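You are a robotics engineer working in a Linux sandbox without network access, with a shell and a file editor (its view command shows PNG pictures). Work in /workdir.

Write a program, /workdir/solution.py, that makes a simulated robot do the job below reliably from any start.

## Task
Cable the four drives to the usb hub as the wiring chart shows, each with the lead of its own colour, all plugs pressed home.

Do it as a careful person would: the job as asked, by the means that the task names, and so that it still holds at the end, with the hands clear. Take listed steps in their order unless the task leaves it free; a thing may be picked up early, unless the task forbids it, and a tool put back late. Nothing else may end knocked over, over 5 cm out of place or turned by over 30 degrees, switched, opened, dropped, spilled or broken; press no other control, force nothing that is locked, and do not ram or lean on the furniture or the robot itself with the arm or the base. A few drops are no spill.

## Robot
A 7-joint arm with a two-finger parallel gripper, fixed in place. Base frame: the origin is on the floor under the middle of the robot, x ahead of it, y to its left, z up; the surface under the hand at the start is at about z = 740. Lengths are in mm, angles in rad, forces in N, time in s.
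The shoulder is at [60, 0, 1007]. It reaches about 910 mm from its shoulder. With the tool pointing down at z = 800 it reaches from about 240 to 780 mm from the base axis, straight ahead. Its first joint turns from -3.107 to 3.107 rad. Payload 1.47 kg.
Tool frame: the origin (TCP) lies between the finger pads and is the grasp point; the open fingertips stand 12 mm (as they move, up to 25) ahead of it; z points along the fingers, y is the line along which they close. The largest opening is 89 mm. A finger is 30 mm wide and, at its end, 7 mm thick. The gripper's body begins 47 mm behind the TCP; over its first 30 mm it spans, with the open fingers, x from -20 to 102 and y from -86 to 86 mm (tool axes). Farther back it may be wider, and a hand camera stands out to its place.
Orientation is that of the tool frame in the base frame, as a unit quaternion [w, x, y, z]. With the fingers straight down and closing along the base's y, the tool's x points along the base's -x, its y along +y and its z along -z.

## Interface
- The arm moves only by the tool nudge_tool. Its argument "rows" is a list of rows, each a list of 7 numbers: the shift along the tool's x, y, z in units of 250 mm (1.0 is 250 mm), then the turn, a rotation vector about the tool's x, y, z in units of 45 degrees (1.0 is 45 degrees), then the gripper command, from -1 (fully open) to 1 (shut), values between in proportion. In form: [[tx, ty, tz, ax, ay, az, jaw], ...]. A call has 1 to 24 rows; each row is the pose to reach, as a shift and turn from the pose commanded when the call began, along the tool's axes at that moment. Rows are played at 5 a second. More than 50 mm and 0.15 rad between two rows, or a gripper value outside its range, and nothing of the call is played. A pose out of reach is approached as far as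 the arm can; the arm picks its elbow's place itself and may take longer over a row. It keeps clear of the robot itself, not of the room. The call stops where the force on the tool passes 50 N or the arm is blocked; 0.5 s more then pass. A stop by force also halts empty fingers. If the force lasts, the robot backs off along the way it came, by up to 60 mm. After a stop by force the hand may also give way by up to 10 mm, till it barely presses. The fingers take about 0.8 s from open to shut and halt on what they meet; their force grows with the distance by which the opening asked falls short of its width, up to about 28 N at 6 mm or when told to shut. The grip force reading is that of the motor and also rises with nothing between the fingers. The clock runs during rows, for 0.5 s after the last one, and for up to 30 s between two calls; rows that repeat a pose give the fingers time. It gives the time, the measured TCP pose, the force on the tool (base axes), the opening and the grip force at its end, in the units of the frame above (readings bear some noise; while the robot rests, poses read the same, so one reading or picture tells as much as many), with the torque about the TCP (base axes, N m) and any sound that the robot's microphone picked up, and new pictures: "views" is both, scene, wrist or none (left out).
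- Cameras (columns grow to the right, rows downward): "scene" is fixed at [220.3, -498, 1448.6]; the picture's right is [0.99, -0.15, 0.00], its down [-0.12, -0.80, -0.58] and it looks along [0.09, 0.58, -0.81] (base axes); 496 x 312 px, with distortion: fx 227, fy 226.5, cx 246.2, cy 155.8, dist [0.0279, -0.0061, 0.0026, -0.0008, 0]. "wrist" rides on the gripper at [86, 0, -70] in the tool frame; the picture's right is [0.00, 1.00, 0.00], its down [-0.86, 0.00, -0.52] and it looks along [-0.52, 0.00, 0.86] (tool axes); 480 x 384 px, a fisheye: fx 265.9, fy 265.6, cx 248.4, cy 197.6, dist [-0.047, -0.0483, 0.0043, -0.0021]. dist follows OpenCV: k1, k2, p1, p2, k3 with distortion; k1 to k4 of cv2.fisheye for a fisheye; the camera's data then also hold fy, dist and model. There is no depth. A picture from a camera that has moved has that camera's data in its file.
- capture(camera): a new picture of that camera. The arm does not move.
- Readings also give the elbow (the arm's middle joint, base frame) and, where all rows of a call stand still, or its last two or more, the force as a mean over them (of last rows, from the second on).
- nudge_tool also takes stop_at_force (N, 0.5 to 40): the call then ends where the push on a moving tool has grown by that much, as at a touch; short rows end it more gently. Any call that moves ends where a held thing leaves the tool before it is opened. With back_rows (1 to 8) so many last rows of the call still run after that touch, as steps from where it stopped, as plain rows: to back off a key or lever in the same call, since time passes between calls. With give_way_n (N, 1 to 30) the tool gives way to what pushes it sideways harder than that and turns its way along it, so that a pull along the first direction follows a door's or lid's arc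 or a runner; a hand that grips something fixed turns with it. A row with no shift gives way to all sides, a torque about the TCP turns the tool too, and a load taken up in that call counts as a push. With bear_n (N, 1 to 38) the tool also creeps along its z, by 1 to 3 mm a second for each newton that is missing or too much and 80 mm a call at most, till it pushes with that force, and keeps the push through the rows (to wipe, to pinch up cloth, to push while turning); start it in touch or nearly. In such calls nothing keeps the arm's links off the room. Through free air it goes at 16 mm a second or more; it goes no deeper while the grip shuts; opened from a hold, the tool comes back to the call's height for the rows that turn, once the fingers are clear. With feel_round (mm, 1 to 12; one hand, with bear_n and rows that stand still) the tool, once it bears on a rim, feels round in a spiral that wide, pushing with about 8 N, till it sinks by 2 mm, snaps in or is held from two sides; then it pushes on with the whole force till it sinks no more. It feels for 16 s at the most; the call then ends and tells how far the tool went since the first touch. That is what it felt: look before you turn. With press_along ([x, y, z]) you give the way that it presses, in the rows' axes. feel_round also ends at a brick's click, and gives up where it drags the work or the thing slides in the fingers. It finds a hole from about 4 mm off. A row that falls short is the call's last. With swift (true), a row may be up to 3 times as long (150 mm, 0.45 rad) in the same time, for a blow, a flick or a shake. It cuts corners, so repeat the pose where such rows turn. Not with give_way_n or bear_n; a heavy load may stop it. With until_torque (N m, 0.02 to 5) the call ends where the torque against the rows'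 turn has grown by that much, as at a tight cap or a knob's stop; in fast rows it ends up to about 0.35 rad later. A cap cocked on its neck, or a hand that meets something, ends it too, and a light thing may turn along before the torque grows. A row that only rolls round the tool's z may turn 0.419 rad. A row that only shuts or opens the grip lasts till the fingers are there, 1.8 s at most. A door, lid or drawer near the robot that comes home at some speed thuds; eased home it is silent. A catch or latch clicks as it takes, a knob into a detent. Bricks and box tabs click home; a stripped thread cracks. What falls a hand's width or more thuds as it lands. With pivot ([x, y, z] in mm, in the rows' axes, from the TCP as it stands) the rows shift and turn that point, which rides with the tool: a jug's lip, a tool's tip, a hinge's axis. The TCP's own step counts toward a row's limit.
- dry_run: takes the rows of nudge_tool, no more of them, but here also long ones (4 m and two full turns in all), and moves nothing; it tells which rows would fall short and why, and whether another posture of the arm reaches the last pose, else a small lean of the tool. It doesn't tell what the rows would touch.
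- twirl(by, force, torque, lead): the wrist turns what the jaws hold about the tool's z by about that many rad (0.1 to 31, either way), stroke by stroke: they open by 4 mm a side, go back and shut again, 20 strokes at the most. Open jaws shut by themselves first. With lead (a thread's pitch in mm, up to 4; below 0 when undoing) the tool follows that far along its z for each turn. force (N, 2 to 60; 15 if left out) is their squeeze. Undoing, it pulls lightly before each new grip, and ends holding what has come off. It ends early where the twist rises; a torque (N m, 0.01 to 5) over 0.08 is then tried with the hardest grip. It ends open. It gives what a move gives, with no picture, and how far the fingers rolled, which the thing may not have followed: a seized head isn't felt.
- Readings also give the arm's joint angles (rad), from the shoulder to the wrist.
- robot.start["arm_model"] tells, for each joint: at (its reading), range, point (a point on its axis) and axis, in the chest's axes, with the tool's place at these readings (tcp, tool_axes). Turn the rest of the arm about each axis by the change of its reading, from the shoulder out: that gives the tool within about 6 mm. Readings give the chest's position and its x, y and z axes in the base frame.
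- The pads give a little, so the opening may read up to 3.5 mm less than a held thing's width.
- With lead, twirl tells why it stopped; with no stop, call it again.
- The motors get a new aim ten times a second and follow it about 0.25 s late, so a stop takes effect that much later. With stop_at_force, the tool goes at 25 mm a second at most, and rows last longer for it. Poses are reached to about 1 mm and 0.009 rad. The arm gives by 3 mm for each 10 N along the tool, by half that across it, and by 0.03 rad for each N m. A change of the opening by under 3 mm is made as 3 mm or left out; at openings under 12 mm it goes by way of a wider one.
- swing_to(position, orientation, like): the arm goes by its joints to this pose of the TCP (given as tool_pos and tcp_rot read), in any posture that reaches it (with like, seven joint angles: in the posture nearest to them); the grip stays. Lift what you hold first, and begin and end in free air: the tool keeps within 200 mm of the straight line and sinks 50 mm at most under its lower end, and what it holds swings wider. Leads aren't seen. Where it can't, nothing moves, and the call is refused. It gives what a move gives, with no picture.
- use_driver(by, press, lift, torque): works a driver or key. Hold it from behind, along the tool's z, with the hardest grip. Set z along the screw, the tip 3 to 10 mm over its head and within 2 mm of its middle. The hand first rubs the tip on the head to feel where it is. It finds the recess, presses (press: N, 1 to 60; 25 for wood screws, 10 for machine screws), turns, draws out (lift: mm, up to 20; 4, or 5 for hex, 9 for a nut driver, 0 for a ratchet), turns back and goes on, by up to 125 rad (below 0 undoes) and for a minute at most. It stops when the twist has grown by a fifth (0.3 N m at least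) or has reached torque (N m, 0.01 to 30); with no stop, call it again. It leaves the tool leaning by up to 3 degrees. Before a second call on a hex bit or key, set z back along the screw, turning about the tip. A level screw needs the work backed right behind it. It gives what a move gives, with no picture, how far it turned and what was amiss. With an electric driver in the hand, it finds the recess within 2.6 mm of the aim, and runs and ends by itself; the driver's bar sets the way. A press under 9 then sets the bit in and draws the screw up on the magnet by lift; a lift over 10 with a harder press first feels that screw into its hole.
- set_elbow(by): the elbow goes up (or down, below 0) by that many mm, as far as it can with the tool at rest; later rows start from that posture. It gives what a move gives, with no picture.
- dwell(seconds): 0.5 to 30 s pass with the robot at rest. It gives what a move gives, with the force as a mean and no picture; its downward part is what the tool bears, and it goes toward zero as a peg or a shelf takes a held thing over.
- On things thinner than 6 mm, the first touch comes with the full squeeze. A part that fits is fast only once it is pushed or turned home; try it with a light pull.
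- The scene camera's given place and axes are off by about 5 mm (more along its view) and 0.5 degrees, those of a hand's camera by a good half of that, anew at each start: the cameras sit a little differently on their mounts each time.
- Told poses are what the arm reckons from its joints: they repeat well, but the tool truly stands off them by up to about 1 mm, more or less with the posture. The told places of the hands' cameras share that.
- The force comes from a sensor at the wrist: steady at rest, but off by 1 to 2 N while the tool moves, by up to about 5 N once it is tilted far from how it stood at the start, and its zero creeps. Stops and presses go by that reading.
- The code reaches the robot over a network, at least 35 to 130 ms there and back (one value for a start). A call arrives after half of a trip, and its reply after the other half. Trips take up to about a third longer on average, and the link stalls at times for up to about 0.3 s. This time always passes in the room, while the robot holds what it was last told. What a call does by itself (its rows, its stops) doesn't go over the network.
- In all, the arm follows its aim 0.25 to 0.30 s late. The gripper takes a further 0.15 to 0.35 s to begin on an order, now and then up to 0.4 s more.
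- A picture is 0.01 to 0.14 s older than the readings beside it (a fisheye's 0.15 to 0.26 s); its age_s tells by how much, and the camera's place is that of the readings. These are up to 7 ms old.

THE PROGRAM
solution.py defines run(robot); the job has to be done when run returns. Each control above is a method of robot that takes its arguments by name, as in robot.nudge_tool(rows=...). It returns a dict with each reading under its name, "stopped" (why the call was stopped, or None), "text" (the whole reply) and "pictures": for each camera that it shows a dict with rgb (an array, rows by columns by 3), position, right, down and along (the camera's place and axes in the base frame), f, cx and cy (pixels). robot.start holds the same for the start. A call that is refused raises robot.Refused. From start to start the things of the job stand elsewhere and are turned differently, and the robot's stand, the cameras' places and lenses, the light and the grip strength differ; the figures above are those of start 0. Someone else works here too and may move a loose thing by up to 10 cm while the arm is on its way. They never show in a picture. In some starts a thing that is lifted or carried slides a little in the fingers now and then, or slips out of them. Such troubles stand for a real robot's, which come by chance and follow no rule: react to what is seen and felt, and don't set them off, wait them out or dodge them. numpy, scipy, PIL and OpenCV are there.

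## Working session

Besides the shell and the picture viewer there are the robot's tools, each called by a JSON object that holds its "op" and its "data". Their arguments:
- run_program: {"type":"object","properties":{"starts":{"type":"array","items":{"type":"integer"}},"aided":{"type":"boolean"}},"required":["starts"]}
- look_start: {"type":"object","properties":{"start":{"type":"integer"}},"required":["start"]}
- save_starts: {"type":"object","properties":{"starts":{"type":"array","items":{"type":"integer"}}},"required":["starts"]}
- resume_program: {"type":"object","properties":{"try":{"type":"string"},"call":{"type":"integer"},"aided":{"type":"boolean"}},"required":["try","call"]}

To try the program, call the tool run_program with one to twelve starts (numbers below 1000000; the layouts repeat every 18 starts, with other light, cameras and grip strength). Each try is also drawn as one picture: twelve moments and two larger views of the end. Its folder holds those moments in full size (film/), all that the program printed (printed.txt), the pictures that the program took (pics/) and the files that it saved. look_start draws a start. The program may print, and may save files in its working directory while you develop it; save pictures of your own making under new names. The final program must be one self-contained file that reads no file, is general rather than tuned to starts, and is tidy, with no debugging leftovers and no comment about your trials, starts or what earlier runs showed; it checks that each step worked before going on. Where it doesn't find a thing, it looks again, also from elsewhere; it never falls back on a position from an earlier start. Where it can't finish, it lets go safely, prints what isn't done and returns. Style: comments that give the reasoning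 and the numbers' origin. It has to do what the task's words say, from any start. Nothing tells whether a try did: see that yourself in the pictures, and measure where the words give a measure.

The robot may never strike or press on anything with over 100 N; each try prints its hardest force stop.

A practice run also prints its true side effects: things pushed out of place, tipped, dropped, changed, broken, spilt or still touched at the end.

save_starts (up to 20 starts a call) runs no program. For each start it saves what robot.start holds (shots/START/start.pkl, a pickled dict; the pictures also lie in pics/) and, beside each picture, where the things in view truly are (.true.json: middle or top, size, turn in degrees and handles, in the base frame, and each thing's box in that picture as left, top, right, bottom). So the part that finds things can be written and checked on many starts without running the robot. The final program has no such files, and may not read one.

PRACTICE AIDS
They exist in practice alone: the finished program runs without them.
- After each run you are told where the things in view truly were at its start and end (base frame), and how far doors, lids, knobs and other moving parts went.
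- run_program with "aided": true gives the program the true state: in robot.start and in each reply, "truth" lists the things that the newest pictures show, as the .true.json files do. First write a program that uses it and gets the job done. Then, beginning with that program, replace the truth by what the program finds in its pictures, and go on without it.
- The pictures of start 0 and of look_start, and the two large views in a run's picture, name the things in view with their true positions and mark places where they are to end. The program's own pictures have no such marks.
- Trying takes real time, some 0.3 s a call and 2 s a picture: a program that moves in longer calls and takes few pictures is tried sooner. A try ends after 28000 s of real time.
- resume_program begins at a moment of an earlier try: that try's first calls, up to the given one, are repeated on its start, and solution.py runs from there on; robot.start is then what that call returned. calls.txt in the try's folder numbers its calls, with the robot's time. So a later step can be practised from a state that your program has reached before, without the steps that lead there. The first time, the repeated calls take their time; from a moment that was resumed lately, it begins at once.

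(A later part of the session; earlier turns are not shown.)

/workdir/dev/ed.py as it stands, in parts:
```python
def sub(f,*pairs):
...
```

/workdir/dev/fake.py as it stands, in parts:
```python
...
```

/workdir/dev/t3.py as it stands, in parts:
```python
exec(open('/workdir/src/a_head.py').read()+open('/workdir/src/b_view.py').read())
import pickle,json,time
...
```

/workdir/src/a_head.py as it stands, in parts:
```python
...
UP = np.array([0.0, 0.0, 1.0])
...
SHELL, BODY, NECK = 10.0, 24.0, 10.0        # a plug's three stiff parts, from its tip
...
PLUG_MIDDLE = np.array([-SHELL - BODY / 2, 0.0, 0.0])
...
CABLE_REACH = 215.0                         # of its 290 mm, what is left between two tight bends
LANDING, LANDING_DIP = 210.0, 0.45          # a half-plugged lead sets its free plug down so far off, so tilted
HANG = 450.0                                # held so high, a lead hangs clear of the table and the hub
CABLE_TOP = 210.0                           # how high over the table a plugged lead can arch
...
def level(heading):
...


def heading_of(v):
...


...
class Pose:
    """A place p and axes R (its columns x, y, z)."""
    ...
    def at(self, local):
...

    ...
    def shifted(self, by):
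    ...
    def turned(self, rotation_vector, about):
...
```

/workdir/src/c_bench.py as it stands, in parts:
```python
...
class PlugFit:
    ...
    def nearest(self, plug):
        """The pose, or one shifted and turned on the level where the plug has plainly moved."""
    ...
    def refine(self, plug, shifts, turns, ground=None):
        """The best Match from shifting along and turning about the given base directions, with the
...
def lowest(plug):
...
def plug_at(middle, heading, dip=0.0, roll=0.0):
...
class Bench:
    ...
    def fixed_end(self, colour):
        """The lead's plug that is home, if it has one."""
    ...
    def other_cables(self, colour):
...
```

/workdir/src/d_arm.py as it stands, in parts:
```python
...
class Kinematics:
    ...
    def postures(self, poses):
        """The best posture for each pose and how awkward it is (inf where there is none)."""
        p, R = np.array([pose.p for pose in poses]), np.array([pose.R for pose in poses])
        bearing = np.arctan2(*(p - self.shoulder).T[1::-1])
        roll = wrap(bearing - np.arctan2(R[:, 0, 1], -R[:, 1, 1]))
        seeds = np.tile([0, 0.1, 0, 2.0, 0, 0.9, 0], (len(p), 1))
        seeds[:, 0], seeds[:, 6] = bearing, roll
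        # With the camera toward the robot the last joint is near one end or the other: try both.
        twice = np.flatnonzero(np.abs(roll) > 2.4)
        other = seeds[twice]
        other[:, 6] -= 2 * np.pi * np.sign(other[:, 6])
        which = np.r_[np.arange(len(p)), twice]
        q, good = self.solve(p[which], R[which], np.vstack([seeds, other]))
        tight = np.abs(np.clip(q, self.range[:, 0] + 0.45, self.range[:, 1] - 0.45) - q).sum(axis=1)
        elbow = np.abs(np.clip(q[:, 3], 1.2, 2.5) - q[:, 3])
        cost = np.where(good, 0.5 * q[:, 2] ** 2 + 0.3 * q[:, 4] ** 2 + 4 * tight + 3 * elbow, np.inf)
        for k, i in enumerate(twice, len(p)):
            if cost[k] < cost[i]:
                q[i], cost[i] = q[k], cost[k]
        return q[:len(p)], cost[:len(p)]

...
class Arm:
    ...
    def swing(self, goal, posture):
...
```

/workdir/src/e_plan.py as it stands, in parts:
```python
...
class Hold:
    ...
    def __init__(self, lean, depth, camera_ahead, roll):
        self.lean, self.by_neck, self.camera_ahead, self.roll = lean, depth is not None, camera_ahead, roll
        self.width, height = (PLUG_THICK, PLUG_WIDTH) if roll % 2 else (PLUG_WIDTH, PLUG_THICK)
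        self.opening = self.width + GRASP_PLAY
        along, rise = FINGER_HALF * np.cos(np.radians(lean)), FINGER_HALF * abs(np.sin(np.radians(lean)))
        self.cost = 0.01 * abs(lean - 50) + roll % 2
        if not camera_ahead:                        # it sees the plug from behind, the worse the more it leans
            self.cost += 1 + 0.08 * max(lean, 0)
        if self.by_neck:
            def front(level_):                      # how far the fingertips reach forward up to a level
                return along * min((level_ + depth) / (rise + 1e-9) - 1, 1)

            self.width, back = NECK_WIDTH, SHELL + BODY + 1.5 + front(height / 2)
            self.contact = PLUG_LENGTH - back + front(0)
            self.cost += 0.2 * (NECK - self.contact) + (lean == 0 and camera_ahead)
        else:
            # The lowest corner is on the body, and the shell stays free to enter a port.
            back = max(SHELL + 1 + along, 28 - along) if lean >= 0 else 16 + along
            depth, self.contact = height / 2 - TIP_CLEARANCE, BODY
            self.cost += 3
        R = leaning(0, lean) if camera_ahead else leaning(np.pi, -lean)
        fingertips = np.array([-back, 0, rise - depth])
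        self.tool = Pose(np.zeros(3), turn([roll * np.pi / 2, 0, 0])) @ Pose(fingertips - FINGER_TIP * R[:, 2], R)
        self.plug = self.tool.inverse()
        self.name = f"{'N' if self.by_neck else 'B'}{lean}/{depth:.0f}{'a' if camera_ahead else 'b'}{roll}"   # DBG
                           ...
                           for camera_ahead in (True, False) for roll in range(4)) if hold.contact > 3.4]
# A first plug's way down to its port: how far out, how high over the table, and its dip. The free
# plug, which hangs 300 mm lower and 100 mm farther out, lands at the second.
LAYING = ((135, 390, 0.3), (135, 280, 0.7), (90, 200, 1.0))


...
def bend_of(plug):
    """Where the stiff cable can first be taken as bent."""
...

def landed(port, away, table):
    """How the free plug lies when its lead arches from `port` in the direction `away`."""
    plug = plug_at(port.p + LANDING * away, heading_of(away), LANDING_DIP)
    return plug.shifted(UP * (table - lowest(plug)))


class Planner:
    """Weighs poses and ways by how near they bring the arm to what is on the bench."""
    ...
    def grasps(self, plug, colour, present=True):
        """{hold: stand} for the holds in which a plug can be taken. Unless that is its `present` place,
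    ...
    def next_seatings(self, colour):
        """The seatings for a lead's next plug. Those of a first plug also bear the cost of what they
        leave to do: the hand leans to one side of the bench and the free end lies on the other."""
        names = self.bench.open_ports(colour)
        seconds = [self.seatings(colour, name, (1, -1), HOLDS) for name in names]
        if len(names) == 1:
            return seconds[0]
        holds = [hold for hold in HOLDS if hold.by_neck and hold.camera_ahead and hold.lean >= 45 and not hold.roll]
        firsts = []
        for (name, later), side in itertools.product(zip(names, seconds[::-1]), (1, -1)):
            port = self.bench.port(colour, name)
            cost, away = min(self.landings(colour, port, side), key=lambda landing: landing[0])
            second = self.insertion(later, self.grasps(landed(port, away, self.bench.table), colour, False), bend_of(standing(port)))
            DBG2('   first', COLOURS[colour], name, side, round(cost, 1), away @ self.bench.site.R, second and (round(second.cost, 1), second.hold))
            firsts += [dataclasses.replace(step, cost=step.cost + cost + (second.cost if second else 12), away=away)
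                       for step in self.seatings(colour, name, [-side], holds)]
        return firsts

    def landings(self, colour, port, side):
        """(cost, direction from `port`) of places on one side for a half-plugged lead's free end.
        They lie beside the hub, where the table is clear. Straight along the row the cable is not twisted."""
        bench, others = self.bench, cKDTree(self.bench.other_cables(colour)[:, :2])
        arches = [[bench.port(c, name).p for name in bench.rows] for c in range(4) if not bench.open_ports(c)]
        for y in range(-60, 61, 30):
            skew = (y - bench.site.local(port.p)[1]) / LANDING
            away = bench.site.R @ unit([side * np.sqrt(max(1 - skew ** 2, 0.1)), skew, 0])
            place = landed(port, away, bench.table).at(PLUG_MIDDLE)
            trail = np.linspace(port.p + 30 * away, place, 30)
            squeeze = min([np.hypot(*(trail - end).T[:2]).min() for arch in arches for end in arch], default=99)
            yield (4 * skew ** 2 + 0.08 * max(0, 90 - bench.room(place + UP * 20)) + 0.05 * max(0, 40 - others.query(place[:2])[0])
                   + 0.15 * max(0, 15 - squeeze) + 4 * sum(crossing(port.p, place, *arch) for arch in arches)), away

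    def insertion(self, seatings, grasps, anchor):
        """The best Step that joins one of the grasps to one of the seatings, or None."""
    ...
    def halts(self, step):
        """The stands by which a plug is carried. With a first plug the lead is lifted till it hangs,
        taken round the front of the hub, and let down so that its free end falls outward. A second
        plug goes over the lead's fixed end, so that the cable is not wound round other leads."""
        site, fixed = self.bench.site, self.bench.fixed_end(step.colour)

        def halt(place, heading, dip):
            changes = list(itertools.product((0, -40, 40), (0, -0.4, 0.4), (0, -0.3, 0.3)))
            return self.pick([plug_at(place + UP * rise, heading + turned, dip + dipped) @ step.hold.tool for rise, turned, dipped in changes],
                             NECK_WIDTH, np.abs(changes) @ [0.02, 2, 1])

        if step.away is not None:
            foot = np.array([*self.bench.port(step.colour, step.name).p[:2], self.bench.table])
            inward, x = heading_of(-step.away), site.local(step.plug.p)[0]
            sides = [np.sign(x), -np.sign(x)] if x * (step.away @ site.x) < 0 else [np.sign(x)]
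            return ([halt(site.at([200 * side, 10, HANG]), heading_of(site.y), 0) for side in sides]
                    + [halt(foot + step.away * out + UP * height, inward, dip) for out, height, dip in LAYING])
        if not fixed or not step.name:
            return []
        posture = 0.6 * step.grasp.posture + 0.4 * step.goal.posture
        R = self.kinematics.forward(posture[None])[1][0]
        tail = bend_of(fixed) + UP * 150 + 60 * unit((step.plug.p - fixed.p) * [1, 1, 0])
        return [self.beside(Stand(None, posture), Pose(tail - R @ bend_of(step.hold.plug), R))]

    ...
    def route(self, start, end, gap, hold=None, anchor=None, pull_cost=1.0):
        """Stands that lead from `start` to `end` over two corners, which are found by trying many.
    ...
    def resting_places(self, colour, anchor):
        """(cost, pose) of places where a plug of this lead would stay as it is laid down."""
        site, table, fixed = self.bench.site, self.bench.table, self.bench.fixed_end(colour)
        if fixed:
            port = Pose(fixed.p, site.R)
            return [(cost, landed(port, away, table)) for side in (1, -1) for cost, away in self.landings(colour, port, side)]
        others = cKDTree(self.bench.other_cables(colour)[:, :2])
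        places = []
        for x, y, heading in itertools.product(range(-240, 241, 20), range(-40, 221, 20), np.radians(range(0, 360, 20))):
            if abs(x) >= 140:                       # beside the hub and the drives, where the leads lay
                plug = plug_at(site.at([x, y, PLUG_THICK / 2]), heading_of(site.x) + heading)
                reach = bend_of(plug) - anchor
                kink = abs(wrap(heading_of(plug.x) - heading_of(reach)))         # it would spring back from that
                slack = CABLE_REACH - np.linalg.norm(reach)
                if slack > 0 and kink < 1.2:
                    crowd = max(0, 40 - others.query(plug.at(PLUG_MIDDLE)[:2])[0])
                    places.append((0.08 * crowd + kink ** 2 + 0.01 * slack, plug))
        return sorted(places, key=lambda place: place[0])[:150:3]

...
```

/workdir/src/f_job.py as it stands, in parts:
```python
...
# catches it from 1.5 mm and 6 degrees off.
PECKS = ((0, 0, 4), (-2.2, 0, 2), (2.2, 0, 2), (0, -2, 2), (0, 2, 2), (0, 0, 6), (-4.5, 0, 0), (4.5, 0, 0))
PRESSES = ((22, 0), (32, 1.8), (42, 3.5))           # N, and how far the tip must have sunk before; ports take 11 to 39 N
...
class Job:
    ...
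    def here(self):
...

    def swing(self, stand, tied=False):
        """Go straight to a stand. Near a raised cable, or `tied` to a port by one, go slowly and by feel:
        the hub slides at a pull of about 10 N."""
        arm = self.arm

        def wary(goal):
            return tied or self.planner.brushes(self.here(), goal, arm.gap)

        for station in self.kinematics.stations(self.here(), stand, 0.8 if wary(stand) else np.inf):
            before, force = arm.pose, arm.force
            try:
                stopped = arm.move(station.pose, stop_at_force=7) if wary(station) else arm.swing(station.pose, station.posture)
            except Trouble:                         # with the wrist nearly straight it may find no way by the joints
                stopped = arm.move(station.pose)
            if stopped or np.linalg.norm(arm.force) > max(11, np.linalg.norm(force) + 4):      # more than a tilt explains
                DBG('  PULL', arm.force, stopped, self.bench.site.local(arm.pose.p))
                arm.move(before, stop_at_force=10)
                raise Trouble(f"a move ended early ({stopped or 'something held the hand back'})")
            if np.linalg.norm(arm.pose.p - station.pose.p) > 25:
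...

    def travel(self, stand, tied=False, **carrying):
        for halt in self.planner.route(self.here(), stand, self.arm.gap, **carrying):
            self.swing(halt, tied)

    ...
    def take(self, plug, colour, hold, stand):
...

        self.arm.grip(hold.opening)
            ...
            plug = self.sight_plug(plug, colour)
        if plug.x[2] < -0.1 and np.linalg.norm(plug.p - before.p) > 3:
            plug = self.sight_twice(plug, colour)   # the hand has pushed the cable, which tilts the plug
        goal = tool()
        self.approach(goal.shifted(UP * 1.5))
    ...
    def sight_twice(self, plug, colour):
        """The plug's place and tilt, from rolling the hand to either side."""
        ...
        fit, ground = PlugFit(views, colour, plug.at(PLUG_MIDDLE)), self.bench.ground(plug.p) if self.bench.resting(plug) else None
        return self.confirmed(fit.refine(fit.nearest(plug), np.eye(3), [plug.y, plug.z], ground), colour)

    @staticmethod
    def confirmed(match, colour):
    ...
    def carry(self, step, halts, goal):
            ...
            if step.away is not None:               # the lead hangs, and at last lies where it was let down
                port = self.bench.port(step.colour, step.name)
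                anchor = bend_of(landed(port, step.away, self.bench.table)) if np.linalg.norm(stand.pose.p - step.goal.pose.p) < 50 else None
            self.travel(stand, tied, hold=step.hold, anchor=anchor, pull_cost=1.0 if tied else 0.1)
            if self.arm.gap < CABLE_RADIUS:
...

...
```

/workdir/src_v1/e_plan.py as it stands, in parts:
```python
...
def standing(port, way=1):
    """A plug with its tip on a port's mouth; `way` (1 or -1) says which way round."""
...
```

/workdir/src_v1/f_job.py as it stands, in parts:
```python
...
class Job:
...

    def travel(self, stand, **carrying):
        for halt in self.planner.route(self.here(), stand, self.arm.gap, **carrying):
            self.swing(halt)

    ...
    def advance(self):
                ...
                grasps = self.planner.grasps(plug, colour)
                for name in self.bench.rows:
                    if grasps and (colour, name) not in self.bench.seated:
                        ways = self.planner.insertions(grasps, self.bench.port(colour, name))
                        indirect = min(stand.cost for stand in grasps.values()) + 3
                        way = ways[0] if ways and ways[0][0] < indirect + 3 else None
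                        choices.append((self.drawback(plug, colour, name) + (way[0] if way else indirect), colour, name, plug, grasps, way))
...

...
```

```bash
cd /workdir && cp -r src /tmp/src_026 && cat > /tmp/e.py <<'EOF'
exec(open('/workdir/dev/ed.py').read())
sub('a_head.py',
'''LANDING, LANDING_DIP = 210.0, 0.45          # a half-plugged lead sets its free plug down so far off, so tilted
''','''# A lead with one plug in a port has dragged the other to so far off, with its tail raised by this angle.
LANDING = {"hub": (240.0, 0.3), "bank": (195.0, 0.45)}
''')
sub('d_arm.py',
'''        cost = np.where(good, 0.5 * q[:, 2] ** 2 + 0.3 * q[:, 4] ** 2 + 4 * tight + 3 * elbow, np.inf)
''','''        backward = np.maximum(-0.5 - q[:, 1], 0)    # the robot shuns an elbow far behind the shoulder
        cost = np.where(good, 0.5 * q[:, 2] ** 2 + 0.3 * q[:, 4] ** 2 + 4 * tight + 3 * elbow + 4 * backward, np.inf)
''')
sub('e_plan.py',
'''# A first plug's way down to its port: how far out, how high over the table, and its dip. The free
# plug, which hangs 300 mm lower and 100 mm farther out, lands at the second.
LAYING = ((135, 390, 0.3), (135, 280, 0.7), (90, 200, 1.0))
''','''# A first plug's way down to its port: how far inside the free plug's landing place, how high over
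# the table, and its dip. The free plug hangs 300 mm lower and 80 mm farther out. It stands on its
# tip at the second halt; the last 60 mm topple it and drag it onto its flat face.
LAYING = ((20, 380, 0.5), (20, 295, 0.7), (120, 200, 1.0))
''',
'''def landed(port, away, table):
    """How the free plug lies when its lead arches from `port` in the direction `away`."""
    plug = plug_at(port.p + LANDING * away, heading_of(away), LANDING_DIP)
    return plug.shifted(UP * (table - lowest(plug)))


''','',
'''            port = self.bench.port(colour, name)
            cost, away = min(self.landings(colour, port, side), key=lambda landing: landing[0])
            second = self.insertion(later, self.grasps(landed(port, away, self.bench.table), colour, False), bend_of(standing(port)))
''','''            cost, free = min(self.landings(colour, name, side), key=lambda landing: landing[0])
            second = self.insertion(later, self.grasps(free, colour, False), bend_of(standing(self.bench.port(colour, name))))
            away = level(heading_of(free.x))
''',
'''    def landings(self, colour, port, side):
        """(cost, direction from `port`) of places on one side for a half-plugged lead's free end.
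        They lie beside the hub, where the table is clear. Straight along the row the cable is not twisted."""
        bench, others = self.bench, cKDTree(self.bench.other_cables(colour)[:, :2])
''','''    def landed(self, colour, name, away):
        """How the free plug lies when its lead arches from its port in a row in the direction `away`."""
        distance, dip = LANDING[name]
        plug = plug_at(self.bench.port(colour, name).p + distance * away, heading_of(away), dip)
        return plug.shifted(UP * (self.bench.table - lowest(plug)))

    def landings(self, colour, name, side):
        """(cost, pose) on one side for the free plug of a lead that is plugged into a row. They lie
        beside the hub, where the table is clear. Straight along the row the cable is not twisted."""
        bench, others = self.bench, cKDTree(self.bench.other_cables(colour)[:, :2])
        port = bench.port(colour, name)
''',
'''/ LANDING
''','''/ LANDING[name][0]
''',
'''            place = landed(port, away, bench.table).at(PLUG_MIDDLE)
''','''            plug = self.landed(colour, name, away)
            place = plug.at(PLUG_MIDDLE)
''',
'''for arch in arches)), away
''','''for arch in arches)), plug
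''',
'''(0, -0.4, 0.4), (0, -0.3, 0.3)))''','''(0, -0.4, 0.4), (0, -0.35, 0.35)))''',
'''            foot = np.array([*self.bench.port(step.colour, step.name).p[:2], self.bench.table])
''','''            foot = np.array([*self.landed(step.colour, step.name, step.away).at(PLUG_MIDDLE)[:2], self.bench.table])
''',
'''heading_of(site.y), 0) for side in sides]
                    + [halt(foot + step.away * out + UP * height, inward, dip) for out, height, dip in LAYING])''',
'''heading_of(site.y), 0.45) for side in sides]
                    + [halt(foot - step.away * inside + UP * height, inward, dip) for inside, height, dip in LAYING])''',
'''        site, table, fixed = self.bench.site, self.bench.table, self.bench.fixed_end(colour)
        if fixed:
            port = Pose(fixed.p, site.R)
            return [(cost, landed(port, away, table)) for side in (1, -1) for cost, away in self.landings(colour, port, side)]
        others = cKDTree(self.bench.other_cables(colour)[:, :2])
''','''        for name in self.bench.rows:
            if (colour, name) in self.bench.seated:
                return [landing for side in (1, -1) for landing in self.landings(colour, name, side)]
        site, others = self.bench.site, cKDTree(self.bench.other_cables(colour)[:, :2])
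''',
'''            self.cost += 0.2 * (NECK - self.contact) + (lean == 0 and camera_ahead)
''','''            self.cost += 0.2 * (NECK - self.contact) + 1.5 * (lean == 0)     # held square, the plug tilts most easily
''')
sub('f_job.py',
'''PECKS = ((0, 0, 4), (-2.2, 0, 2), (2.2, 0, 2), (0, -2, 2), (0, 2, 2), (0, 0, 6), (-4.5, 0, 0), (4.5, 0, 0))''',
'''PECKS = ((0, 0, 4), (2.2, 0, 2), (-2.2, 0, 2), (0, -2, 2), (0, 2, 2), (0, 0, 6))''',
'''    def swing(self, stand, tied=False):
        """Go straight to a stand. Near a raised cable, or `tied` to a port by one, go slowly and by feel:
        the hub slides at a pull of about 10 N."""''',
'''    def swing(self, stand, laden=False):
        """Go straight to a stand. Near a raised cable, or `laden` with a lead, go slowly and by feel:
        the hub slides at a pull of about 10 N, and a hanging plug must not be set swinging."""''',
'''return tied or self.planner.brushes''','''return laden or self.planner.brushes''',
'''    def travel(self, stand, tied=False, **carrying):
        for halt in self.planner.route(self.here(), stand, self.arm.gap, **carrying):
            self.swing(halt, tied)''',
'''    def travel(self, stand, **carrying):
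        for halt in self.planner.route(self.here(), stand, self.arm.gap, **carrying):
            self.swing(halt, bool(carrying))''',
'''                port = self.bench.port(step.colour, step.name)
                anchor = bend_of(landed(port, step.away, self.bench.table)) if np.linalg.norm(stand.pose.p - step.goal.pose.p) < 50 else None
            self.travel(stand, tied, hold''',
'''                anchor = bend_of(self.planner.landed(step.colour, step.name, step.away)) if np.linalg.norm(stand.pose.p - step.goal.pose.p) < 50 else None
            self.travel(stand, hold''',
'''        if plug.x[2] < -0.1 and np.linalg.norm(plug.p - before.p) > 3:
            plug = self.sight_twice(plug, colour)   # the hand has pushed the cable, which tilts the plug
''','''        if plug.x[2] < -0.5 or plug.x[2] < -0.1 and np.linalg.norm(plug.p - before.p) > 3:
            plug = self.sight_twice(plug, colour)   # the hand may have pushed the cable, which tilts the plug
''',
'''        return self.confirmed(fit.refine(fit.nearest(plug), np.eye(3), [plug.y, plug.z], ground), colour)
''','''        starts = [fit.nearest(plug.turned(angle * level(heading_of(plug.x) + np.pi / 2), plug.p)) for angle in (0, -0.35)]
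        return self.confirmed(max(fit.refine(start, np.eye(3), [start.y, start.z], ground) for start in starts), colour)
''')
EOF
python3 /tmp/e.py && dev/build.sh && export OMP_NUM_THREADS=1 && python3 dev/fake.py 026_start0:65 026_start0:363 026_start0:642 022_start1:65 022_start10:62 2>&1 | cut -c1-170 | grep -v "plug?\|row " | head -90
```

```text
1883 solution.py
   first red hub 1 0.0 [ 1. -0.  0.] (1.7, N38/20a0)
   first red hub -1 0.9 [-1.  -0.3  0. ] (1.0, N30/18a0)
   first red bank 1 3.8 [ 0.9 -0.4  0. ] (2.9, N45/4a0)
   first red bank -1 1.8 [-0.8 -0.5  0. ] (1.4, N45/21a0)
  option red False [141. -68.   4.] None
  option red False [ 97. 283.   4.] None
  option red True [141. -68.   4.] (12.0, B0/4b0, None)
  option red True [ 97. 283.   4.] (7.1, B0/4a0, None)
   first yellow hub 1 0.4 [1. 0. 0.] (1.9, N58/4a0)
   first yellow hub -1 0.0 [-1.  0.  0.] (1.2, N38/20a0)
   first yellow bank 1 1.3 [ 1.  -0.2  0. ] (2.8, N45/21a0)
   first yellow bank -1 0.2 [-1.  -0.2  0. ] (0.8, N38/20a0)
  option yellow False [-171.  242.    4.] (3.0, N58/4a0, 'bank')
  option yellow False [-250. -104.    4.] (4.2, N58/4a0, 'bank')
   first green hub 1 0.0 [ 1. -0.  0.] (1.8, N38/20a0)
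   first green hub -1 0.1 [-1. -0.  0.] (1.2, N38/20a0)
   first green bank 1 1.7 [ 1.  -0.2  0. ] (1.5, N38/20a0)
   first green bank -1 2.5 [-1.  -0.2  0. ] (2.2, N48/8a0)
  option green False [-105.  261.    4.] None
  option green False [-128.  -91.    4.] None
   first blue hub 1 0.0 [1. 0. 0.] (1.8, N38/20a0)
   first blue hub -1 0.8 [-1.  0.  0.] (1.1, N38/20a0)
   first blue bank 1 0.2 [ 1.  -0.2  0. ] (3.0, N45/21a0)
   first blue bank -1 5.9 [-1.  -0.2  0. ] None
  option blue False [162. 273.   4.] (3.2, N58/4a0, 'hub')
  option blue False [223. -76.   4.] (5.6, N58/4a0, 'hub')
=> 026_start0:65 yellow bank N58/4a0 3.0 [-1.  -0.2  0. ] 6.7
    [-183.  190.   27.] [ 0.4  0.8 -0.5  1.9 -1.5  0.6  2.5] 0.8
    [-200.   -9.  484.] [ 0.2 -0.2  0.1  1.6 -0.5  1.4  1.1] 0.1
    [-175.   64.  418.] [-0.   0.3 -0.   1.1 -0.1  1.8  2.1] 0.7
    [-181.   62.  332.] [ 0.1  0.3 -0.   1.4 -0.2  1.7  2.2] 0.0
    [-72.  88. 239.] [-0.3  0.   0.   2.  -0.   1.1  1.9] 0.0
    [ 21. 104. 144.] [-0.7  0.   0.   2.4  0.8  0.8  1.2] 0.0
   first red hub 1 0.0 [ 1. -0.  0.] (1.8, N38/20a0)
   first red hub -1 1.0 [-1.  -0.3  0. ] (1.1, N30/18a0)
   first red bank 1 11.8 [ 0.9 -0.4  0. ] (3.5, N15/12a0)
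   first red bank -1 0.2 [-1.  -0.2  0. ] (2.0, N45/21a0)
  option red False [121. -80.   4.] (5.7, N58/4a0, 'hub')
  option red False [224. 246.   4.] (3.6, N58/4a0, 'hub')
   first green hub 1 0.0 [ 1. -0.  0.] (2.1, N38/20a0)
   first green hub -1 0.8 [-1.  -0.3  0. ] (1.6, N38/20a0)
   first green bank 1 5.6 [ 0.8 -0.5  0. ] (1.6, N45/21a0)
   first green bank -1 7.2 [-1.  -0.2  0. ] (4.4, N15/12b0)
  option green False [-106.  261.    4.] None
  option green False [-128.  -91.    4.] None
=> 026_start0:363 red hub N58/4a0 3.6 [ 1. -0.  0.] 1.1
    [215. 193.  27.] [-0.8  0.8 -0.1  2.5  0.1 -1.2  0.1] 0.6
    [200.   4. 488.] [-0.9 -0.5 -0.   1.8  0.   1.6 -0.1] 0.5
    [258.   0. 415.] [-1.3 -0.3 -0.1  1.8  0.4  1.9 -2.1] 0.1
    [251.   0. 332.] [-1.2 -0.4 -0.1  2.1  0.3  1.5 -2. ] 0.0
    [140.   0. 239.] [-0.7 -0.5 -0.   2.5  0.   1.2 -1.5] 0.1
    [ -1.  -0. 102.] [-0.1  0.1 -0.   2.3 -0.5  1.1 -0.6] 0.0
   first green hub 1 0.0 [ 1. -0.  0.] (2.2, N38/20a0)
   first green hub -1 1.5 [-1.  -0.3  0. ] (1.7, N38/20a0)
   first green bank 1 4.6 [ 0.9 -0.4  0. ] (1.6, N45/21a0)
   first green bank -1 11.2 [-1.  -0.2  0. ] (4.9, N0/4b0)
  option green False [-218.  223.    4.] (5.5, N58/4a0, 'hub')
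  option green False [-117.  -91.    4.] (7.3, N58/4a0, 'hub')
  option green True [-218.  223.    4.] (8.7, B0/4a0, None)
=> 026_start0:642 green hub N58/4a0 5.5 [ 1. -0.  0.] 3.2
    [-223.  169.   27.] [ 0.5  0.8 -0.5  1.9 -1.6  0.5  2.5] 0.9
    [-200.   -9.  484.] [ 0.2 -0.2  0.1  1.6 -0.5  1.4  1.1] 0.1
    [200.   4. 488.] [-0.9 -0.5 -0.   1.8  0.   1.6 -0.1] 0.5
    [300.   0. 415.] [-1.4 -0.2 -0.1  1.7  0.4  1.9 -2.2] 0.1
    [293.   0. 332.] [-1.3 -0.3 -0.1  2.1  0.3  1.6 -2.1] 0.0
    [182.   1. 239.] [-0.9 -0.5 -0.   2.5  0.   1.2 -1.6] 0.1
    [ 41.   1. 102.] [-0.2  0.1 -0.   2.4 -0.5  1.1 -0.6] 0.0
   first red hub 1 0.0 [1. 0. 0.] (2.1, N68/8a0)
   first red hub -1 0.7 [-1.  -0.1  0. ] (2.2, N58/4a0)
   first red bank 1 4.0 [ 1.  -0.2  0. ] (2.7, N45/4a0)
   first red bank -1 0.6 [-1.  -0.2  0. ] (1.6, N45/21a0)
  option red False [ 136. -108.    4.] None
  option red True [ 136. -108.    4.] (10.3, B0/4b0, None)
   first yellow hub 1 0.6 [ 1. -0.  0.] (1.5, N58/4a0)
   first yellow hub -1 0.0 [-1. -0.  0.] (1.1, N38/20a0)
   first yellow bank 1 2.3 [ 1.  -0.2  0. ] (2.0, N45/21a0)
   first yellow bank -1 0.2 [-1.  -0.2  0. ] (0.8, N45/21a0)
  option yellow False [-173.  231.    4.] (2.7, N52/4a0, 'bank')
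  option yellow False [-189. -122.    4.] None
   first green hub 1 0.0 [1. 0. 0.] (1.3, N38/20a0)
   first green hub -1 0.9 [-1.   0.1  0. ] (1.3, N38/20a0)
   first green bank 1 1.2 [ 1.  -0.2  0. ] (1.1, N45/21a0)
   first green bank -1 1.6 [-1.  -0.2  0. ] (1.7, N45/21a0)
  option green False [ -49. -112.    4.] None
   first blue hub 1 0.0 [ 1. -0.  0.] (1.0, N38/20a0)
   first blue hub -1 0.0 [-1. -0.  0.] (1.0, N38/20a0)
   first blue bank 1 0.3 [ 1.  -0.3  0. ] (2.0, N45/21a0)
   first blue bank -1 6.4 [-1.  -0.3  0. ] (5.2, B30/4a0)
  option blue False [228. 267.   4.] (2.0, N58/4a0, 'hub')
  option blue False [206. -86.   4.] (5.6, N45/4a0, 'hub')
```

{"op": "run_program", "data": {"starts": [1,6,11,16,10,14], "aided": true}}

```text
start 1: the program ran to its end; ended at 1815 s after 1111 calls; force stops 0; side effects: none; picture: runs/027_start1/film.png
truly, at the start (base frame, mm): red usb lead middle [414.0, 427.0, 743.0]; red usb plug middle [297.0, 325.0, 744.0], turned -44.0 degrees; red usb plug middle [513.0, 546.0, 744.0], turned -44.0 degrees; yellow usb lead middle [169.0, 659.0, 743.0]; yellow usb plug middle [62.0, 546.0, 744.0], turned -48.0 degrees; yellow usb plug middle [293.0, 752.0, 744.0], turned -48.0 degrees; green usb lead middle [234.0, 591.0, 743.0]; green usb plug middle [162.0, 458.0, 744.0], turned -33.0 degrees; green usb plug middle [331.0, 717.0, 744.0], turned -33.0 degrees; blue usb lead middle [487.0, 380.0, 743.0]; blue usb plug middle [362.0, 288.0, 744.0], turned -49.0 degrees; blue usb plug middle [596.0, 491.0, 744.0], turned -49.0 degrees; door lever middle [-307.0, 644.0, 1021.0], turned to -0.0 degrees (shut 0.0, open 40.0); usb hub middle [268.0, 484.0, 764.0], turned -47.0 degrees
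truly, at the end (base frame, mm): red usb lead middle [313.0, 524.0, 872.0]; red usb plug middle [279.0, 466.0, 801.0], turned -135.0 degrees; red usb plug middle [303.0, 597.0, 843.0], turned -133.0 degrees; yellow usb lead middle [284.0, 516.0, 864.0]; yellow usb plug middle [332.0, 567.0, 844.0], turned 45.0 degrees; yellow usb plug middle [221.0, 527.0, 801.0], turned 43.0 degrees; green usb lead middle [208.0, 618.0, 746.0]; green usb plug middle [127.0, 675.0, 750.0], turned -99.0 degrees; green usb plug middle [151.0, 506.0, 744.0], turned 129.0 degrees; blue usb lead middle [304.0, 540.0, 858.0]; blue usb plug middle [392.0, 508.0, 844.0], turned 45.0 degrees; blue usb plug middle [249.0, 497.0, 801.0], turned 42.0 degrees; brown card box left front ear middle [514.0, 193.0, 741.0], turned to -0.0 degrees (shut 90.0, open 0.0); usb hub middle [268.0, 485.0, 764.0], turned -47.0 degrees; power pack middle [580.0, 368.0, 753.0], turned 49.0 degrees; brown card box left side middle [583.0, 262.0, 741.0], turned to 0.0 degrees (shut 90.0, open 0.0)
truly, parts that move: door lever turns from 0 (shut) to 40 (open) degrees: -0 at the start, -0 to -0 on the way, -0 at the end; brown card box left front ear turns from 90 (shut) to 0 (open) degrees: -0 at the start, -0 to -0 on the way, -0 at the end; brown card box left back ear turns from 90 (shut) to 0 (open) degrees: 0 at the start, 0 to 0 on the way, 0 at the end; brown card box left side turns from 90 (shut) to 0 (open) degrees: 0 at the start, 0 to 0 on the way, 0 at the end; brown card box left lid wing turns from 90 (shut) to 0 (open) degrees: 0 at the start, 0 to 0 on the way, 0 at the end; brown card box inner wall turns from 90 (shut) to 0 (open) degrees: 0 at the start, 0 to 0 on the way, 0 at the end; brown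 card box wall top turns from 90 (shut) to 0 (open) degrees: -0 at the start, -0 to -0 on the way, -0 at the end; brown card box front wall turns from 90 (shut) to 0 (open) degrees: -0 at the start, -0 to -0 on the way, -0 at the end
Trying again: a pose is out of reach.
Trying again: a pose is out of reach.
Trying again: a pose is out of reach.
Trying again: a pose is out of reach.
Trying again: a move ended early (stopped in row 1: the held thing left the tool; the commanded pose is now the measured one).
Trying again: a move ended early (stopped in row 1: the held thing left the tool; the commanded pose is now the measured one).
Trying again: the fingers are 0 mm apart, not 6 mm as on a plug.
Trying again: a pose is out of reach.
Trying again: the fingers are 3 mm apart, not 6 mm as on a plug.
Trying again: the lead could not be lifted.
Trying again: a move ended early (stopped in row 2: the force on the tool changed by as much as was asked; the commanded pose now lies on the row's line, as far along as the tool got).
Trying again: the yellow plug was not where it had been seen.
Trying again: the hand met something.
Not done: yellow lead to the bank, green lead to the hub, green lead to the bank.
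real 2357 cpu 249

start 6: the program ran to its end; ended at 2094 s after 1333 calls; force stops 1, the hardest at 50 N; side effects: none; picture: runs/027_start6/film.png
truly, at the start (base frame, mm): red usb lead middle [393.0, 371.0, 743.0]; red usb plug middle [266.0, 281.0, 744.0], turned -50.0 degrees; red usb plug middle [504.0, 480.0, 744.0], turned -50.0 degrees; yellow usb lead middle [167.0, 633.0, 743.0]; yellow usb plug middle [55.0, 525.0, 744.0], turned -51.0 degrees; yellow usb plug middle [294.0, 722.0, 744.0], turned -50.0 degrees; green usb lead middle [222.0, 533.0, 743.0]; green usb plug middle [137.0, 403.0, 744.0], turned -38.0 degrees; green usb plug middle [326.0, 648.0, 744.0], turned -38.0 degrees; blue usb lead middle [499.0, 338.0, 743.0]; blue usb plug middle [404.0, 216.0, 744.0], turned -33.0 degrees; blue usb plug middle [574.0, 475.0, 744.0], turned -33.0 degrees; brown card box left front ear middle [514.0, 122.0, 741.0], turned to -0.0 degrees (shut 90.0, open 0.0); brown card box inner wall middle [564.0, 5.0, 741.0], turned to 0.0 degrees (shut 90.0, open 0.0); brown card box wall top middle [581.0, 22.0, 741.0], turned to -0.0 degrees (shut 90.0, open 0.0); brown card box left side middle [583.0, 191.0, 741.0], turned to 0.0 degrees (shut 90.0, open 0.0)
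truly, at the end (base frame, mm): red usb lead middle [311.0, 437.0, 892.0]; red usb plug middle [282.0, 394.0, 801.0], turned -133.0 degrees; red usb plug middle [298.0, 525.0, 843.0], turned 47.0 degrees; yellow usb lead middle [268.0, 514.0, 871.0]; yellow usb plug middle [222.0, 453.0, 801.0], turned -133.0 degrees; yellow usb plug middle [330.0, 497.0, 843.0], turned -135.0 degrees; green usb lead middle [351.0, 389.0, 866.0]; green usb plug middle [312.0, 365.0, 801.0], turned 47.0 degrees; green usb plug middle [359.0, 468.0, 843.0], turned 47.0 degrees; blue usb lead middle [329.0, 446.0, 849.0]; blue usb plug middle [390.0, 438.0, 843.0], turned 48.0 degrees; drive bank middle [366.0, 505.0, 785.0], turned -43.0 degrees; usb hub middle [270.0, 411.0, 764.0], turned -45.0 degrees; wiring chart middle [559.0, 734.0, 873.0], turned -46.0 degrees
truly, parts that move: brown card box left front ear turns from 90 (shut) to 0 (open) degrees: -0 at the start, -0 to -0 on the way, -0 at the end; brown card box inner wall turns from 90 (shut) to 0 (open) degrees: 0 at the start, 0 to 0 on the way, 0 at the end; brown card box wall top turns from 90 (shut) to 0 (open) degrees: -0 at the start, -0 to -0 on the way, -0 at the end; brown card box left side turns from 90 (shut) to 0 (open) degrees: 0 at the start, 0 to 0 on the way, 0 at the end; door lever turns from 0 (shut) to 40 (open) degrees: -0 at the start, -0 to -0 on the way, -0 at the end; brown card box left back ear turns from 90 (shut) to 0 (open) degrees: 0 at the start, 0 to 0 on the way, 0 at the end; brown card box left lid wing turns from 90 (shut) to 0 (open) degrees: 0 at the start, 0 to 0 on the way, 0 at the end; brown card box front wall turns from 90 (shut) to 0 (open) degrees: -0 at the start, -0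 to -0 on the way, -0 at the end
Trying again: the lead could not be lifted.
Trying again: the red plug did not go home.
Trying again: the red plug did not go home.
Trying again: the fingers are 3 mm apart, not 6 mm as on a plug.
All eight plugs are home.
real 3330 cpu 184

start 11: the program ran to its end; ended at 1194 s after 744 calls; force stops 0; side effects: none; picture: runs/027_start11/film.png
truly, at the start (base frame, mm): red usb lead middle [497.0, 43.0, 743.0]; red usb plug middle [341.0, 25.0, 744.0], turned -78.0 degrees; red usb plug middle [644.0, 89.0, 744.0], turned -78.0 degrees; yellow usb lead middle [484.0, 291.0, 744.0]; yellow usb plug middle [339.0, 348.0, 744.0], turned -115.0 degrees; yellow usb plug middle [619.0, 215.0, 744.0], turned -110.0 degrees; green usb lead middle [480.0, 302.0, 743.0]; green usb plug middle [327.0, 286.0, 744.0], turned -97.0 degrees; green usb plug middle [634.0, 295.0, 744.0], turned -91.0 degrees; blue usb lead middle [483.0, -43.0, 743.0]; blue usb plug middle [330.0, -22.0, 744.0], turned -93.0 degrees; blue usb plug middle [639.0, -39.0, 744.0], turned -93.0 degrees; drive bank middle [502.0, 141.0, 785.0], turned -89.0 degrees; usb hub middle [372.0, 159.0, 764.0], turned -92.0 degrees; wiring chart middle [792.0, 196.0, 873.0], turned -89.0 degrees; power pack middle [520.0, -150.0, 753.0], turned 4.0 degrees
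truly, at the end (base frame, mm): red usb lead middle [391.0, 189.0, 885.0]; red usb plug middle [469.0, 204.0, 843.0], turned 179.0 degrees; red usb plug middle [369.0, 138.0, 802.0], turned 178.0 degrees; yellow usb lead middle [417.0, 179.0, 837.0]; yellow usb plug middle [470.0, 162.0, 843.0], turned 3.0 degrees; yellow usb plug middle [369.0, 223.0, 802.0], turned 178.0 degrees; green usb lead middle [441.0, 79.0, 866.0]; green usb plug middle [471.0, 120.0, 843.0], turned -178.0 degrees; green usb plug middle [366.0, 96.0, 801.0], turned 177.0 degrees; blue usb lead middle [434.0, 118.0, 863.0]; blue usb plug middle [472.0, 78.0, 843.0], turned 0.0 degrees; blue usb plug middle [369.0, 180.0, 801.0], turned -1.0 degrees; usb hub middle [372.0, 159.0, 764.0], turned -92.0 degrees; door lever middle [89.0, 672.0, 1021.0], turned to -0.0 degrees (shut 0.0, open 40.0); drive bank middle [502.0, 141.0, 785.0], turned -89.0 degrees
truly, parts that move: brown card box left side turns from 90 (shut) to 0 (open) degrees: 0 at the start, 0 to 0 on the way, 0 at the end; brown card box left front ear turns from 90 (shut) to 0 (open) degrees: -0 at the start, -0 to -0 on the way, -0 at the end; door lever turns from 0 (shut) to 40 (open) degrees: -0 at the start, -0 to -0 on the way, -0 at the end; brown card box left back ear turns from 90 (shut) to 0 (open) degrees: 0 at the start, 0 to 0 on the way, 0 at the end; brown card box left lid wing turns from 90 (shut) to 0 (open) degrees: 0 at the start, 0 to 0 on the way, 0 at the end
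A view was left out: a pose is out of reach.
Trying again: the fingers are 17 mm apart, not 9 mm as on a plug.
A view was left out: a pose is out of reach.
All eight plugs are home.
real 1603 cpu 124

start 16: the program ran to its end; ended at 1680 s after 961 calls; force stops 0; side effects: none; picture: runs/027_start16/film.png
truly, at the start (base frame, mm): red usb lead middle [470.0, 30.0, 743.0]; red usb plug middle [315.0, 21.0, 744.0], turned -82.0 degrees; red usb plug middle [622.0, 65.0, 744.0], turned -82.0 degrees; yellow usb lead middle [453.0, 349.0, 743.0]; yellow usb plug middle [299.0, 327.0, 744.0], turned -89.0 degrees; yellow usb plug middle [607.0, 340.0, 744.0], turned -94.0 degrees; green usb lead middle [441.0, 350.0, 744.0]; green usb plug middle [289.0, 370.0, 744.0], turned -98.0 degrees; green usb plug middle [585.0, 296.0, 744.0], turned -104.0 degrees; blue usb lead middle [444.0, -56.0, 743.0]; blue usb plug middle [289.0, -44.0, 744.0], turned -90.0 degrees; blue usb plug middle [599.0, -42.0, 744.0], turned -90.0 degrees; drive bank middle [509.0, 152.0, 785.0], turned -97.0 degrees; usb hub middle [374.0, 157.0, 764.0], turned -92.0 degrees; wiring chart middle [784.0, 165.0, 873.0], turned -83.0 degrees
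truly, at the end (base frame, mm): red usb lead middle [437.0, 184.0, 883.0]; red usb plug middle [485.0, 218.0, 843.0], turned -8.0 degrees; red usb plug middle [369.0, 136.0, 801.0], turned -3.0 degrees; yellow usb lead middle [458.0, 232.0, 856.0]; yellow usb plug middle [372.0, 220.0, 801.0], turned -180.0 degrees; yellow usb plug middle [481.0, 178.0, 844.0], turned 173.0 degrees; green usb lead middle [435.0, 90.0, 869.0]; green usb plug middle [476.0, 135.0, 843.0], turned -6.0 degrees; green usb plug middle [368.0, 94.0, 802.0], turned -1.0 degrees; blue usb lead middle [453.0, 156.0, 880.0]; blue usb plug middle [470.0, 93.0, 843.0], turned -5.0 degrees; blue usb plug middle [372.0, 178.0, 801.0], turned 0.0 degrees; usb hub middle [374.0, 157.0, 764.0], turned -92.0 degrees; drive bank middle [509.0, 152.0, 785.0], turned -97.0 degrees
truly, parts that move: brown card box left front ear turns from 90 (shut) to 0 (open) degrees: -0 at the start, -0 to -0 on the way, -0 at the end; brown card box left side turns from 90 (shut) to 0 (open) degrees: 0 at the start, 0 to 0 on the way, 0 at the end; brown card box left back ear turns from 90 (shut) to 0 (open) degrees: 0 at the start, 0 to 0 on the way, 0 at the end; brown card box left lid wing turns from 90 (shut) to 0 (open) degrees: 0 at the start, 0 to 0 on the way, 0 at the end; brown card box inner wall turns from 90 (shut) to 0 (open) degrees: 0 at the start, 0 to 0 on the way, 0 at the end; brown card box wall top turns from 90 (shut) to 0 (open) degrees: -0 at the start, -0 to -0 on the way, -0 at the end; brown card box front wall turns from 90 (shut) to 0 (open) degrees: -0 at the start, -0 to -0 on the way, -0 at the end
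A view was left out: a pose is out of reach.
Trying again: the fingers are 3 mm apart, not 6 mm as on a plug.
A view was left out: a pose is out of reach.
A view was left out: a pose is out of reach.
Trying again: the red plug did not go home.
All eight plugs are home.
real 2583 cpu 143

start 10: the program ran to its end; ended at 1147 s after 722 calls; force stops 0; side effects: none; picture: runs/027_start10/film.png
truly, at the start (base frame, mm): red usb lead middle [355.0, 356.0, 743.0]; red usb plug middle [238.0, 253.0, 744.0], turned -44.0 degrees; red usb plug middle [452.0, 477.0, 744.0], turned -44.0 degrees; yellow usb lead middle [118.0, 633.0, 743.0]; yellow usb plug middle [34.0, 502.0, 744.0], turned -37.0 degrees; yellow usb plug middle [222.0, 749.0, 744.0], turned -37.0 degrees; green usb lead middle [196.0, 565.0, 743.0]; green usb plug middle [75.0, 467.0, 744.0], turned -56.0 degrees; green usb plug middle [331.0, 643.0, 744.0], turned -56.0 degrees; blue usb lead middle [422.0, 311.0, 743.0]; blue usb plug middle [321.0, 194.0, 744.0], turned -36.0 degrees; blue usb plug middle [504.0, 443.0, 744.0], turned -36.0 degrees; door lever middle [-377.0, 573.0, 1021.0], turned to -0.0 degrees (shut 0.0, open 40.0); usb hub middle [186.0, 393.0, 764.0], turned -55.0 degrees
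truly, at the end (base frame, mm): red usb lead middle [358.0, 338.0, 750.0]; red usb plug middle [233.0, 251.0, 748.0], turned -8.0 degrees; red usb plug middle [490.0, 363.0, 749.0], turned -136.0 degrees; yellow usb lead middle [190.0, 495.0, 882.0]; yellow usb plug middle [147.0, 442.0, 801.0], turned -144.0 degrees; yellow usb plug middle [260.0, 472.0, 843.0], turned -138.0 degrees; green usb lead middle [265.0, 221.0, 755.0]; green usb plug middle [356.0, 140.0, 744.0], turned 67.0 degrees; green usb plug middle [319.0, 313.0, 755.0], turned -63.0 degrees; blue usb lead middle [427.0, 298.0, 743.0]; blue usb plug middle [320.0, 193.0, 744.0], turned -42.0 degrees; blue usb plug middle [488.0, 436.0, 744.0], turned -20.0 degrees
truly, parts that move: door lever turns from 0 (shut) to 40 (open) degrees: -0 at the start, -0 to -0 on the way, -0 at the end; brown card box left front ear turns from 90 (shut) to 0 (open) degrees: -0 at the start, -0 to -0 on the way, -0 at the end; brown card box left side turns from 90 (shut) to 0 (open) degrees: 0 at the start, 0 to 0 on the way, 0 at the end; brown card box left back ear turns from 90 (shut) to 0 (open) degrees: 0 at the start, 0 to 0 on the way, 0 at the end; brown card box left lid wing turns from 90 (shut) to 0 (open) degrees: 0 at the start, 0 to 0 on the way, 0 at the end; brown card box back wall turns from 90 (shut) to 0 (open) degrees: -0 at the start, -0 to -0 on the way, -0 at the end; brown card box lid turns from 90 (shut) to 0 (open) degrees: 0 at the start, 0 to 0 on the way, 0 at the end; brown card box front wall turns from 90 (shut) to 0 (open) degrees: -0 at the start, -0 to -0 on the way, -0 at the end
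 view was left out: no free way was found for the arm.
A view was left out: no free way was found for the arm.
A view was left out: no free way was found for the arm.
A view was left out: no free way was found for the arm.
A view was left out: no free way was found for the arm.
Trying again: too few of the places to look from were reached.
A view was left out: no free way was found for the arm.
A view was left out: no free way was found for the arm.
A view was left out: no free way was found for the arm.
A view was left out: no free way was found for the arm.
A view was left out: no free way was found for the arm.
A view was left out: no free way was found for the arm.
Trying again: too few of the places to look from were reached.
A view was left out: no free way was found for the arm.
A view was left out: no free way was found for the arm.
A view was left out: no free way was found for the arm.
A view was left out: no free way was found for the arm.
A view was left out: no free way was found for the arm.
A view was left out: no free way was found for the arm.
Trying again: too few of the places to look from were reached.
A view was left out: no free way was found for the arm.
A view was left out: no free way was found for the arm.
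A view was left out: no free way was found for the arm.
A view was left out: no free way was found for the arm.
A view was left out: no free way was found for the arm.
A view was left out: no free way was found for the arm.
Trying again: too few of the places to look from were reached.
A view was left out: no free way was found for the arm.
A view was left out: no free way was found for the arm.
A view was left out: no free way was found for the arm.
A view was left out: no free way was found for the arm.
A view was left out: no free way was found for the arm.
A view was left out: no free way was found for the arm.
Trying again: too few of the places to look from were reached.
A view was left out: no free way was found for the arm.
A view was left out: no free way was found for the arm.
A view was left out: no free way was found for the arm.
A view was left out: no free way was found for the arm.
A view was left out: no free way was found for the arm.
A view was left out: no free way was found for the arm.
Trying again: too few of the places to look from were reached.
Not done: red lead to the hub, red lead to the bank, green lead to the hub, green lead to the bank, blue lead to the hub, blue lead to the bank.
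real 1545 cpu 152

start 14: the program ran to its end; ended at 2296 s after 1376 calls; force stops 0; side effects: none; picture: runs/027_start14/film.png
truly, at the start (base frame, mm): red usb lead middle [481.0, -131.0, 743.0]; red usb plug middle [326.0, -119.0, 744.0], turned -90.0 degrees; red usb plug middle [636.0, -118.0, 744.0], turned -90.0 degrees; yellow usb lead middle [489.0, 184.0, 743.0]; yellow usb plug middle [334.0, 178.0, 744.0], turned -92.0 degrees; yellow usb plug middle [643.0, 165.0, 744.0], turned -92.0 degrees; green usb lead middle [467.0, 121.0, 743.0]; green usb plug middle [311.0, 113.0, 744.0], turned -92.0 degrees; green usb plug middle [621.0, 103.0, 744.0], turned -92.0 degrees; blue usb lead middle [458.0, -213.0, 743.0]; blue usb plug middle [303.0, -226.0, 744.0], turned -81.0 degrees; blue usb plug middle [609.0, -176.0, 744.0], turned -81.0 degrees; usb hub middle [358.0, -5.0, 764.0], turned -91.0 degrees; drive bank middle [505.0, -1.0, 785.0], turned -85.0 degrees
truly, at the end (base frame, mm): red usb lead middle [413.0, -63.0, 887.0]; red usb plug middle [432.0, 21.0, 844.0], turned -158.0 degrees; red usb plug middle [391.0, -79.0, 803.0], turned 23.0 degrees; yellow usb lead middle [415.0, 30.0, 848.0]; yellow usb plug middle [356.0, -2.0, 801.0], turned -156.0 degrees; yellow usb plug middle [450.0, -15.0, 844.0], turned -157.0 degrees; green usb lead middle [406.0, -164.0, 814.0]; green usb plug middle [329.0, -142.0, 749.0], turned 70.0 degrees; green usb plug middle [405.0, -118.0, 801.0], turned -158.0 degrees; blue usb lead middle [430.0, -42.0, 840.0]; blue usb plug middle [481.0, -94.0, 844.0], turned 24.0 degrees; blue usb plug middle [372.0, -41.0, 802.0], turned 23.0 degrees; usb hub middle [385.0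, -58.0, 764.0], turned -67.0 degrees; drive bank middle [486.0, -23.0, 785.0], turned -67.0 degrees; power pack middle [520.0, -300.0, 753.0], turned 4.0 degrees; brown card box left front ear middle [349.0, -377.0, 741.0], turned to -0.0 degrees (shut 90.0, open 0.0)
truly, parts that move: brown card box left side turns from 90 (shut) to 0 (open) degrees: 0 at the start, 0 to 0 on the way, 0 at the end; brown card box left front ear turns from 90 (shut) to 0 (open) degrees: -0 at the start, -0 to -0 on the way, -0 at the end; door lever turns from 0 (shut) to 40 (open) degrees: -0 at the start, -0 to -0 on the way, -0 at the end; brown card box left back ear turns from 90 (shut) to 0 (open) degrees: 0 at the start, 0 to 0 on the way, 0 at the end; brown card box left lid wing turns from 90 (shut) to 0 (open) degrees: 0 at the start, 0 to 0 on the way, 0 at the end; brown card box inner wall turns from 90 (shut) to 0 (open) degrees: 0 at the start, 0 to 0 on the way, 0 at the end; brown card box wall top turns from 90 (shut) to 0 (open) degrees: -0 at the start, -0 to -0 on the way, -0 at the end; brown card box front wall turns from 90 (shut) to 0 (open) degrees: -0 at the start, -0 to -0 on the way, -0 at the end
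Trying again: the fingers are 3 mm apart, not 6 mm as on a plug.
Trying again: a move ended early (stopped in row 1: the held thing left the tool; the commanded pose is now the measured one).
A view was left out: a pose is out of reach.
Trying again: the green plug did not go home.
Trying again: a move ended early (stopped in row 5: the force on the tool changed by as much as was asked; the commanded pose now lies on the row's line, as far along as the tool got).
A view was left out: a pose is out of reach.
Trying again: a move ended early (stopped in row 4: the force on the tool changed by as much as was asked; the commanded pose now lies on the row's line, as far along as the tool got).
A view was left out: a pose is out of reach.
Trying again: the green lead cannot be taken.
Trying again: the green lead cannot be taken.
Trying again: the green lead cannot be taken.
Trying again: the green lead cannot be taken.
A view was left out: a pose is out of reach.
Trying again: a move ended early (stopped in row 2: the force on the tool changed by as much as was asked; the commanded pose now lies on the row's line, as far along as the tool got).
A view was left out: a move ended early (stopped in row 2: the force on the tool changed by as much as was asked; the commanded pose now lies on the row's line, as far along as the tool got).
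A view was left out: a move ended early (stopped in row 2: the force on the tool changed by as much as was asked; the commanded pose now lies on the row's line, as far along as the tool got).
Trying again: a move ended early (stopped in row 6: the force on the tool changed by as much as was asked; the commanded pose now lies on the row's line, as far along as the tool got).
Not done: green lead to the bank.
real 3319 cpu 267
```

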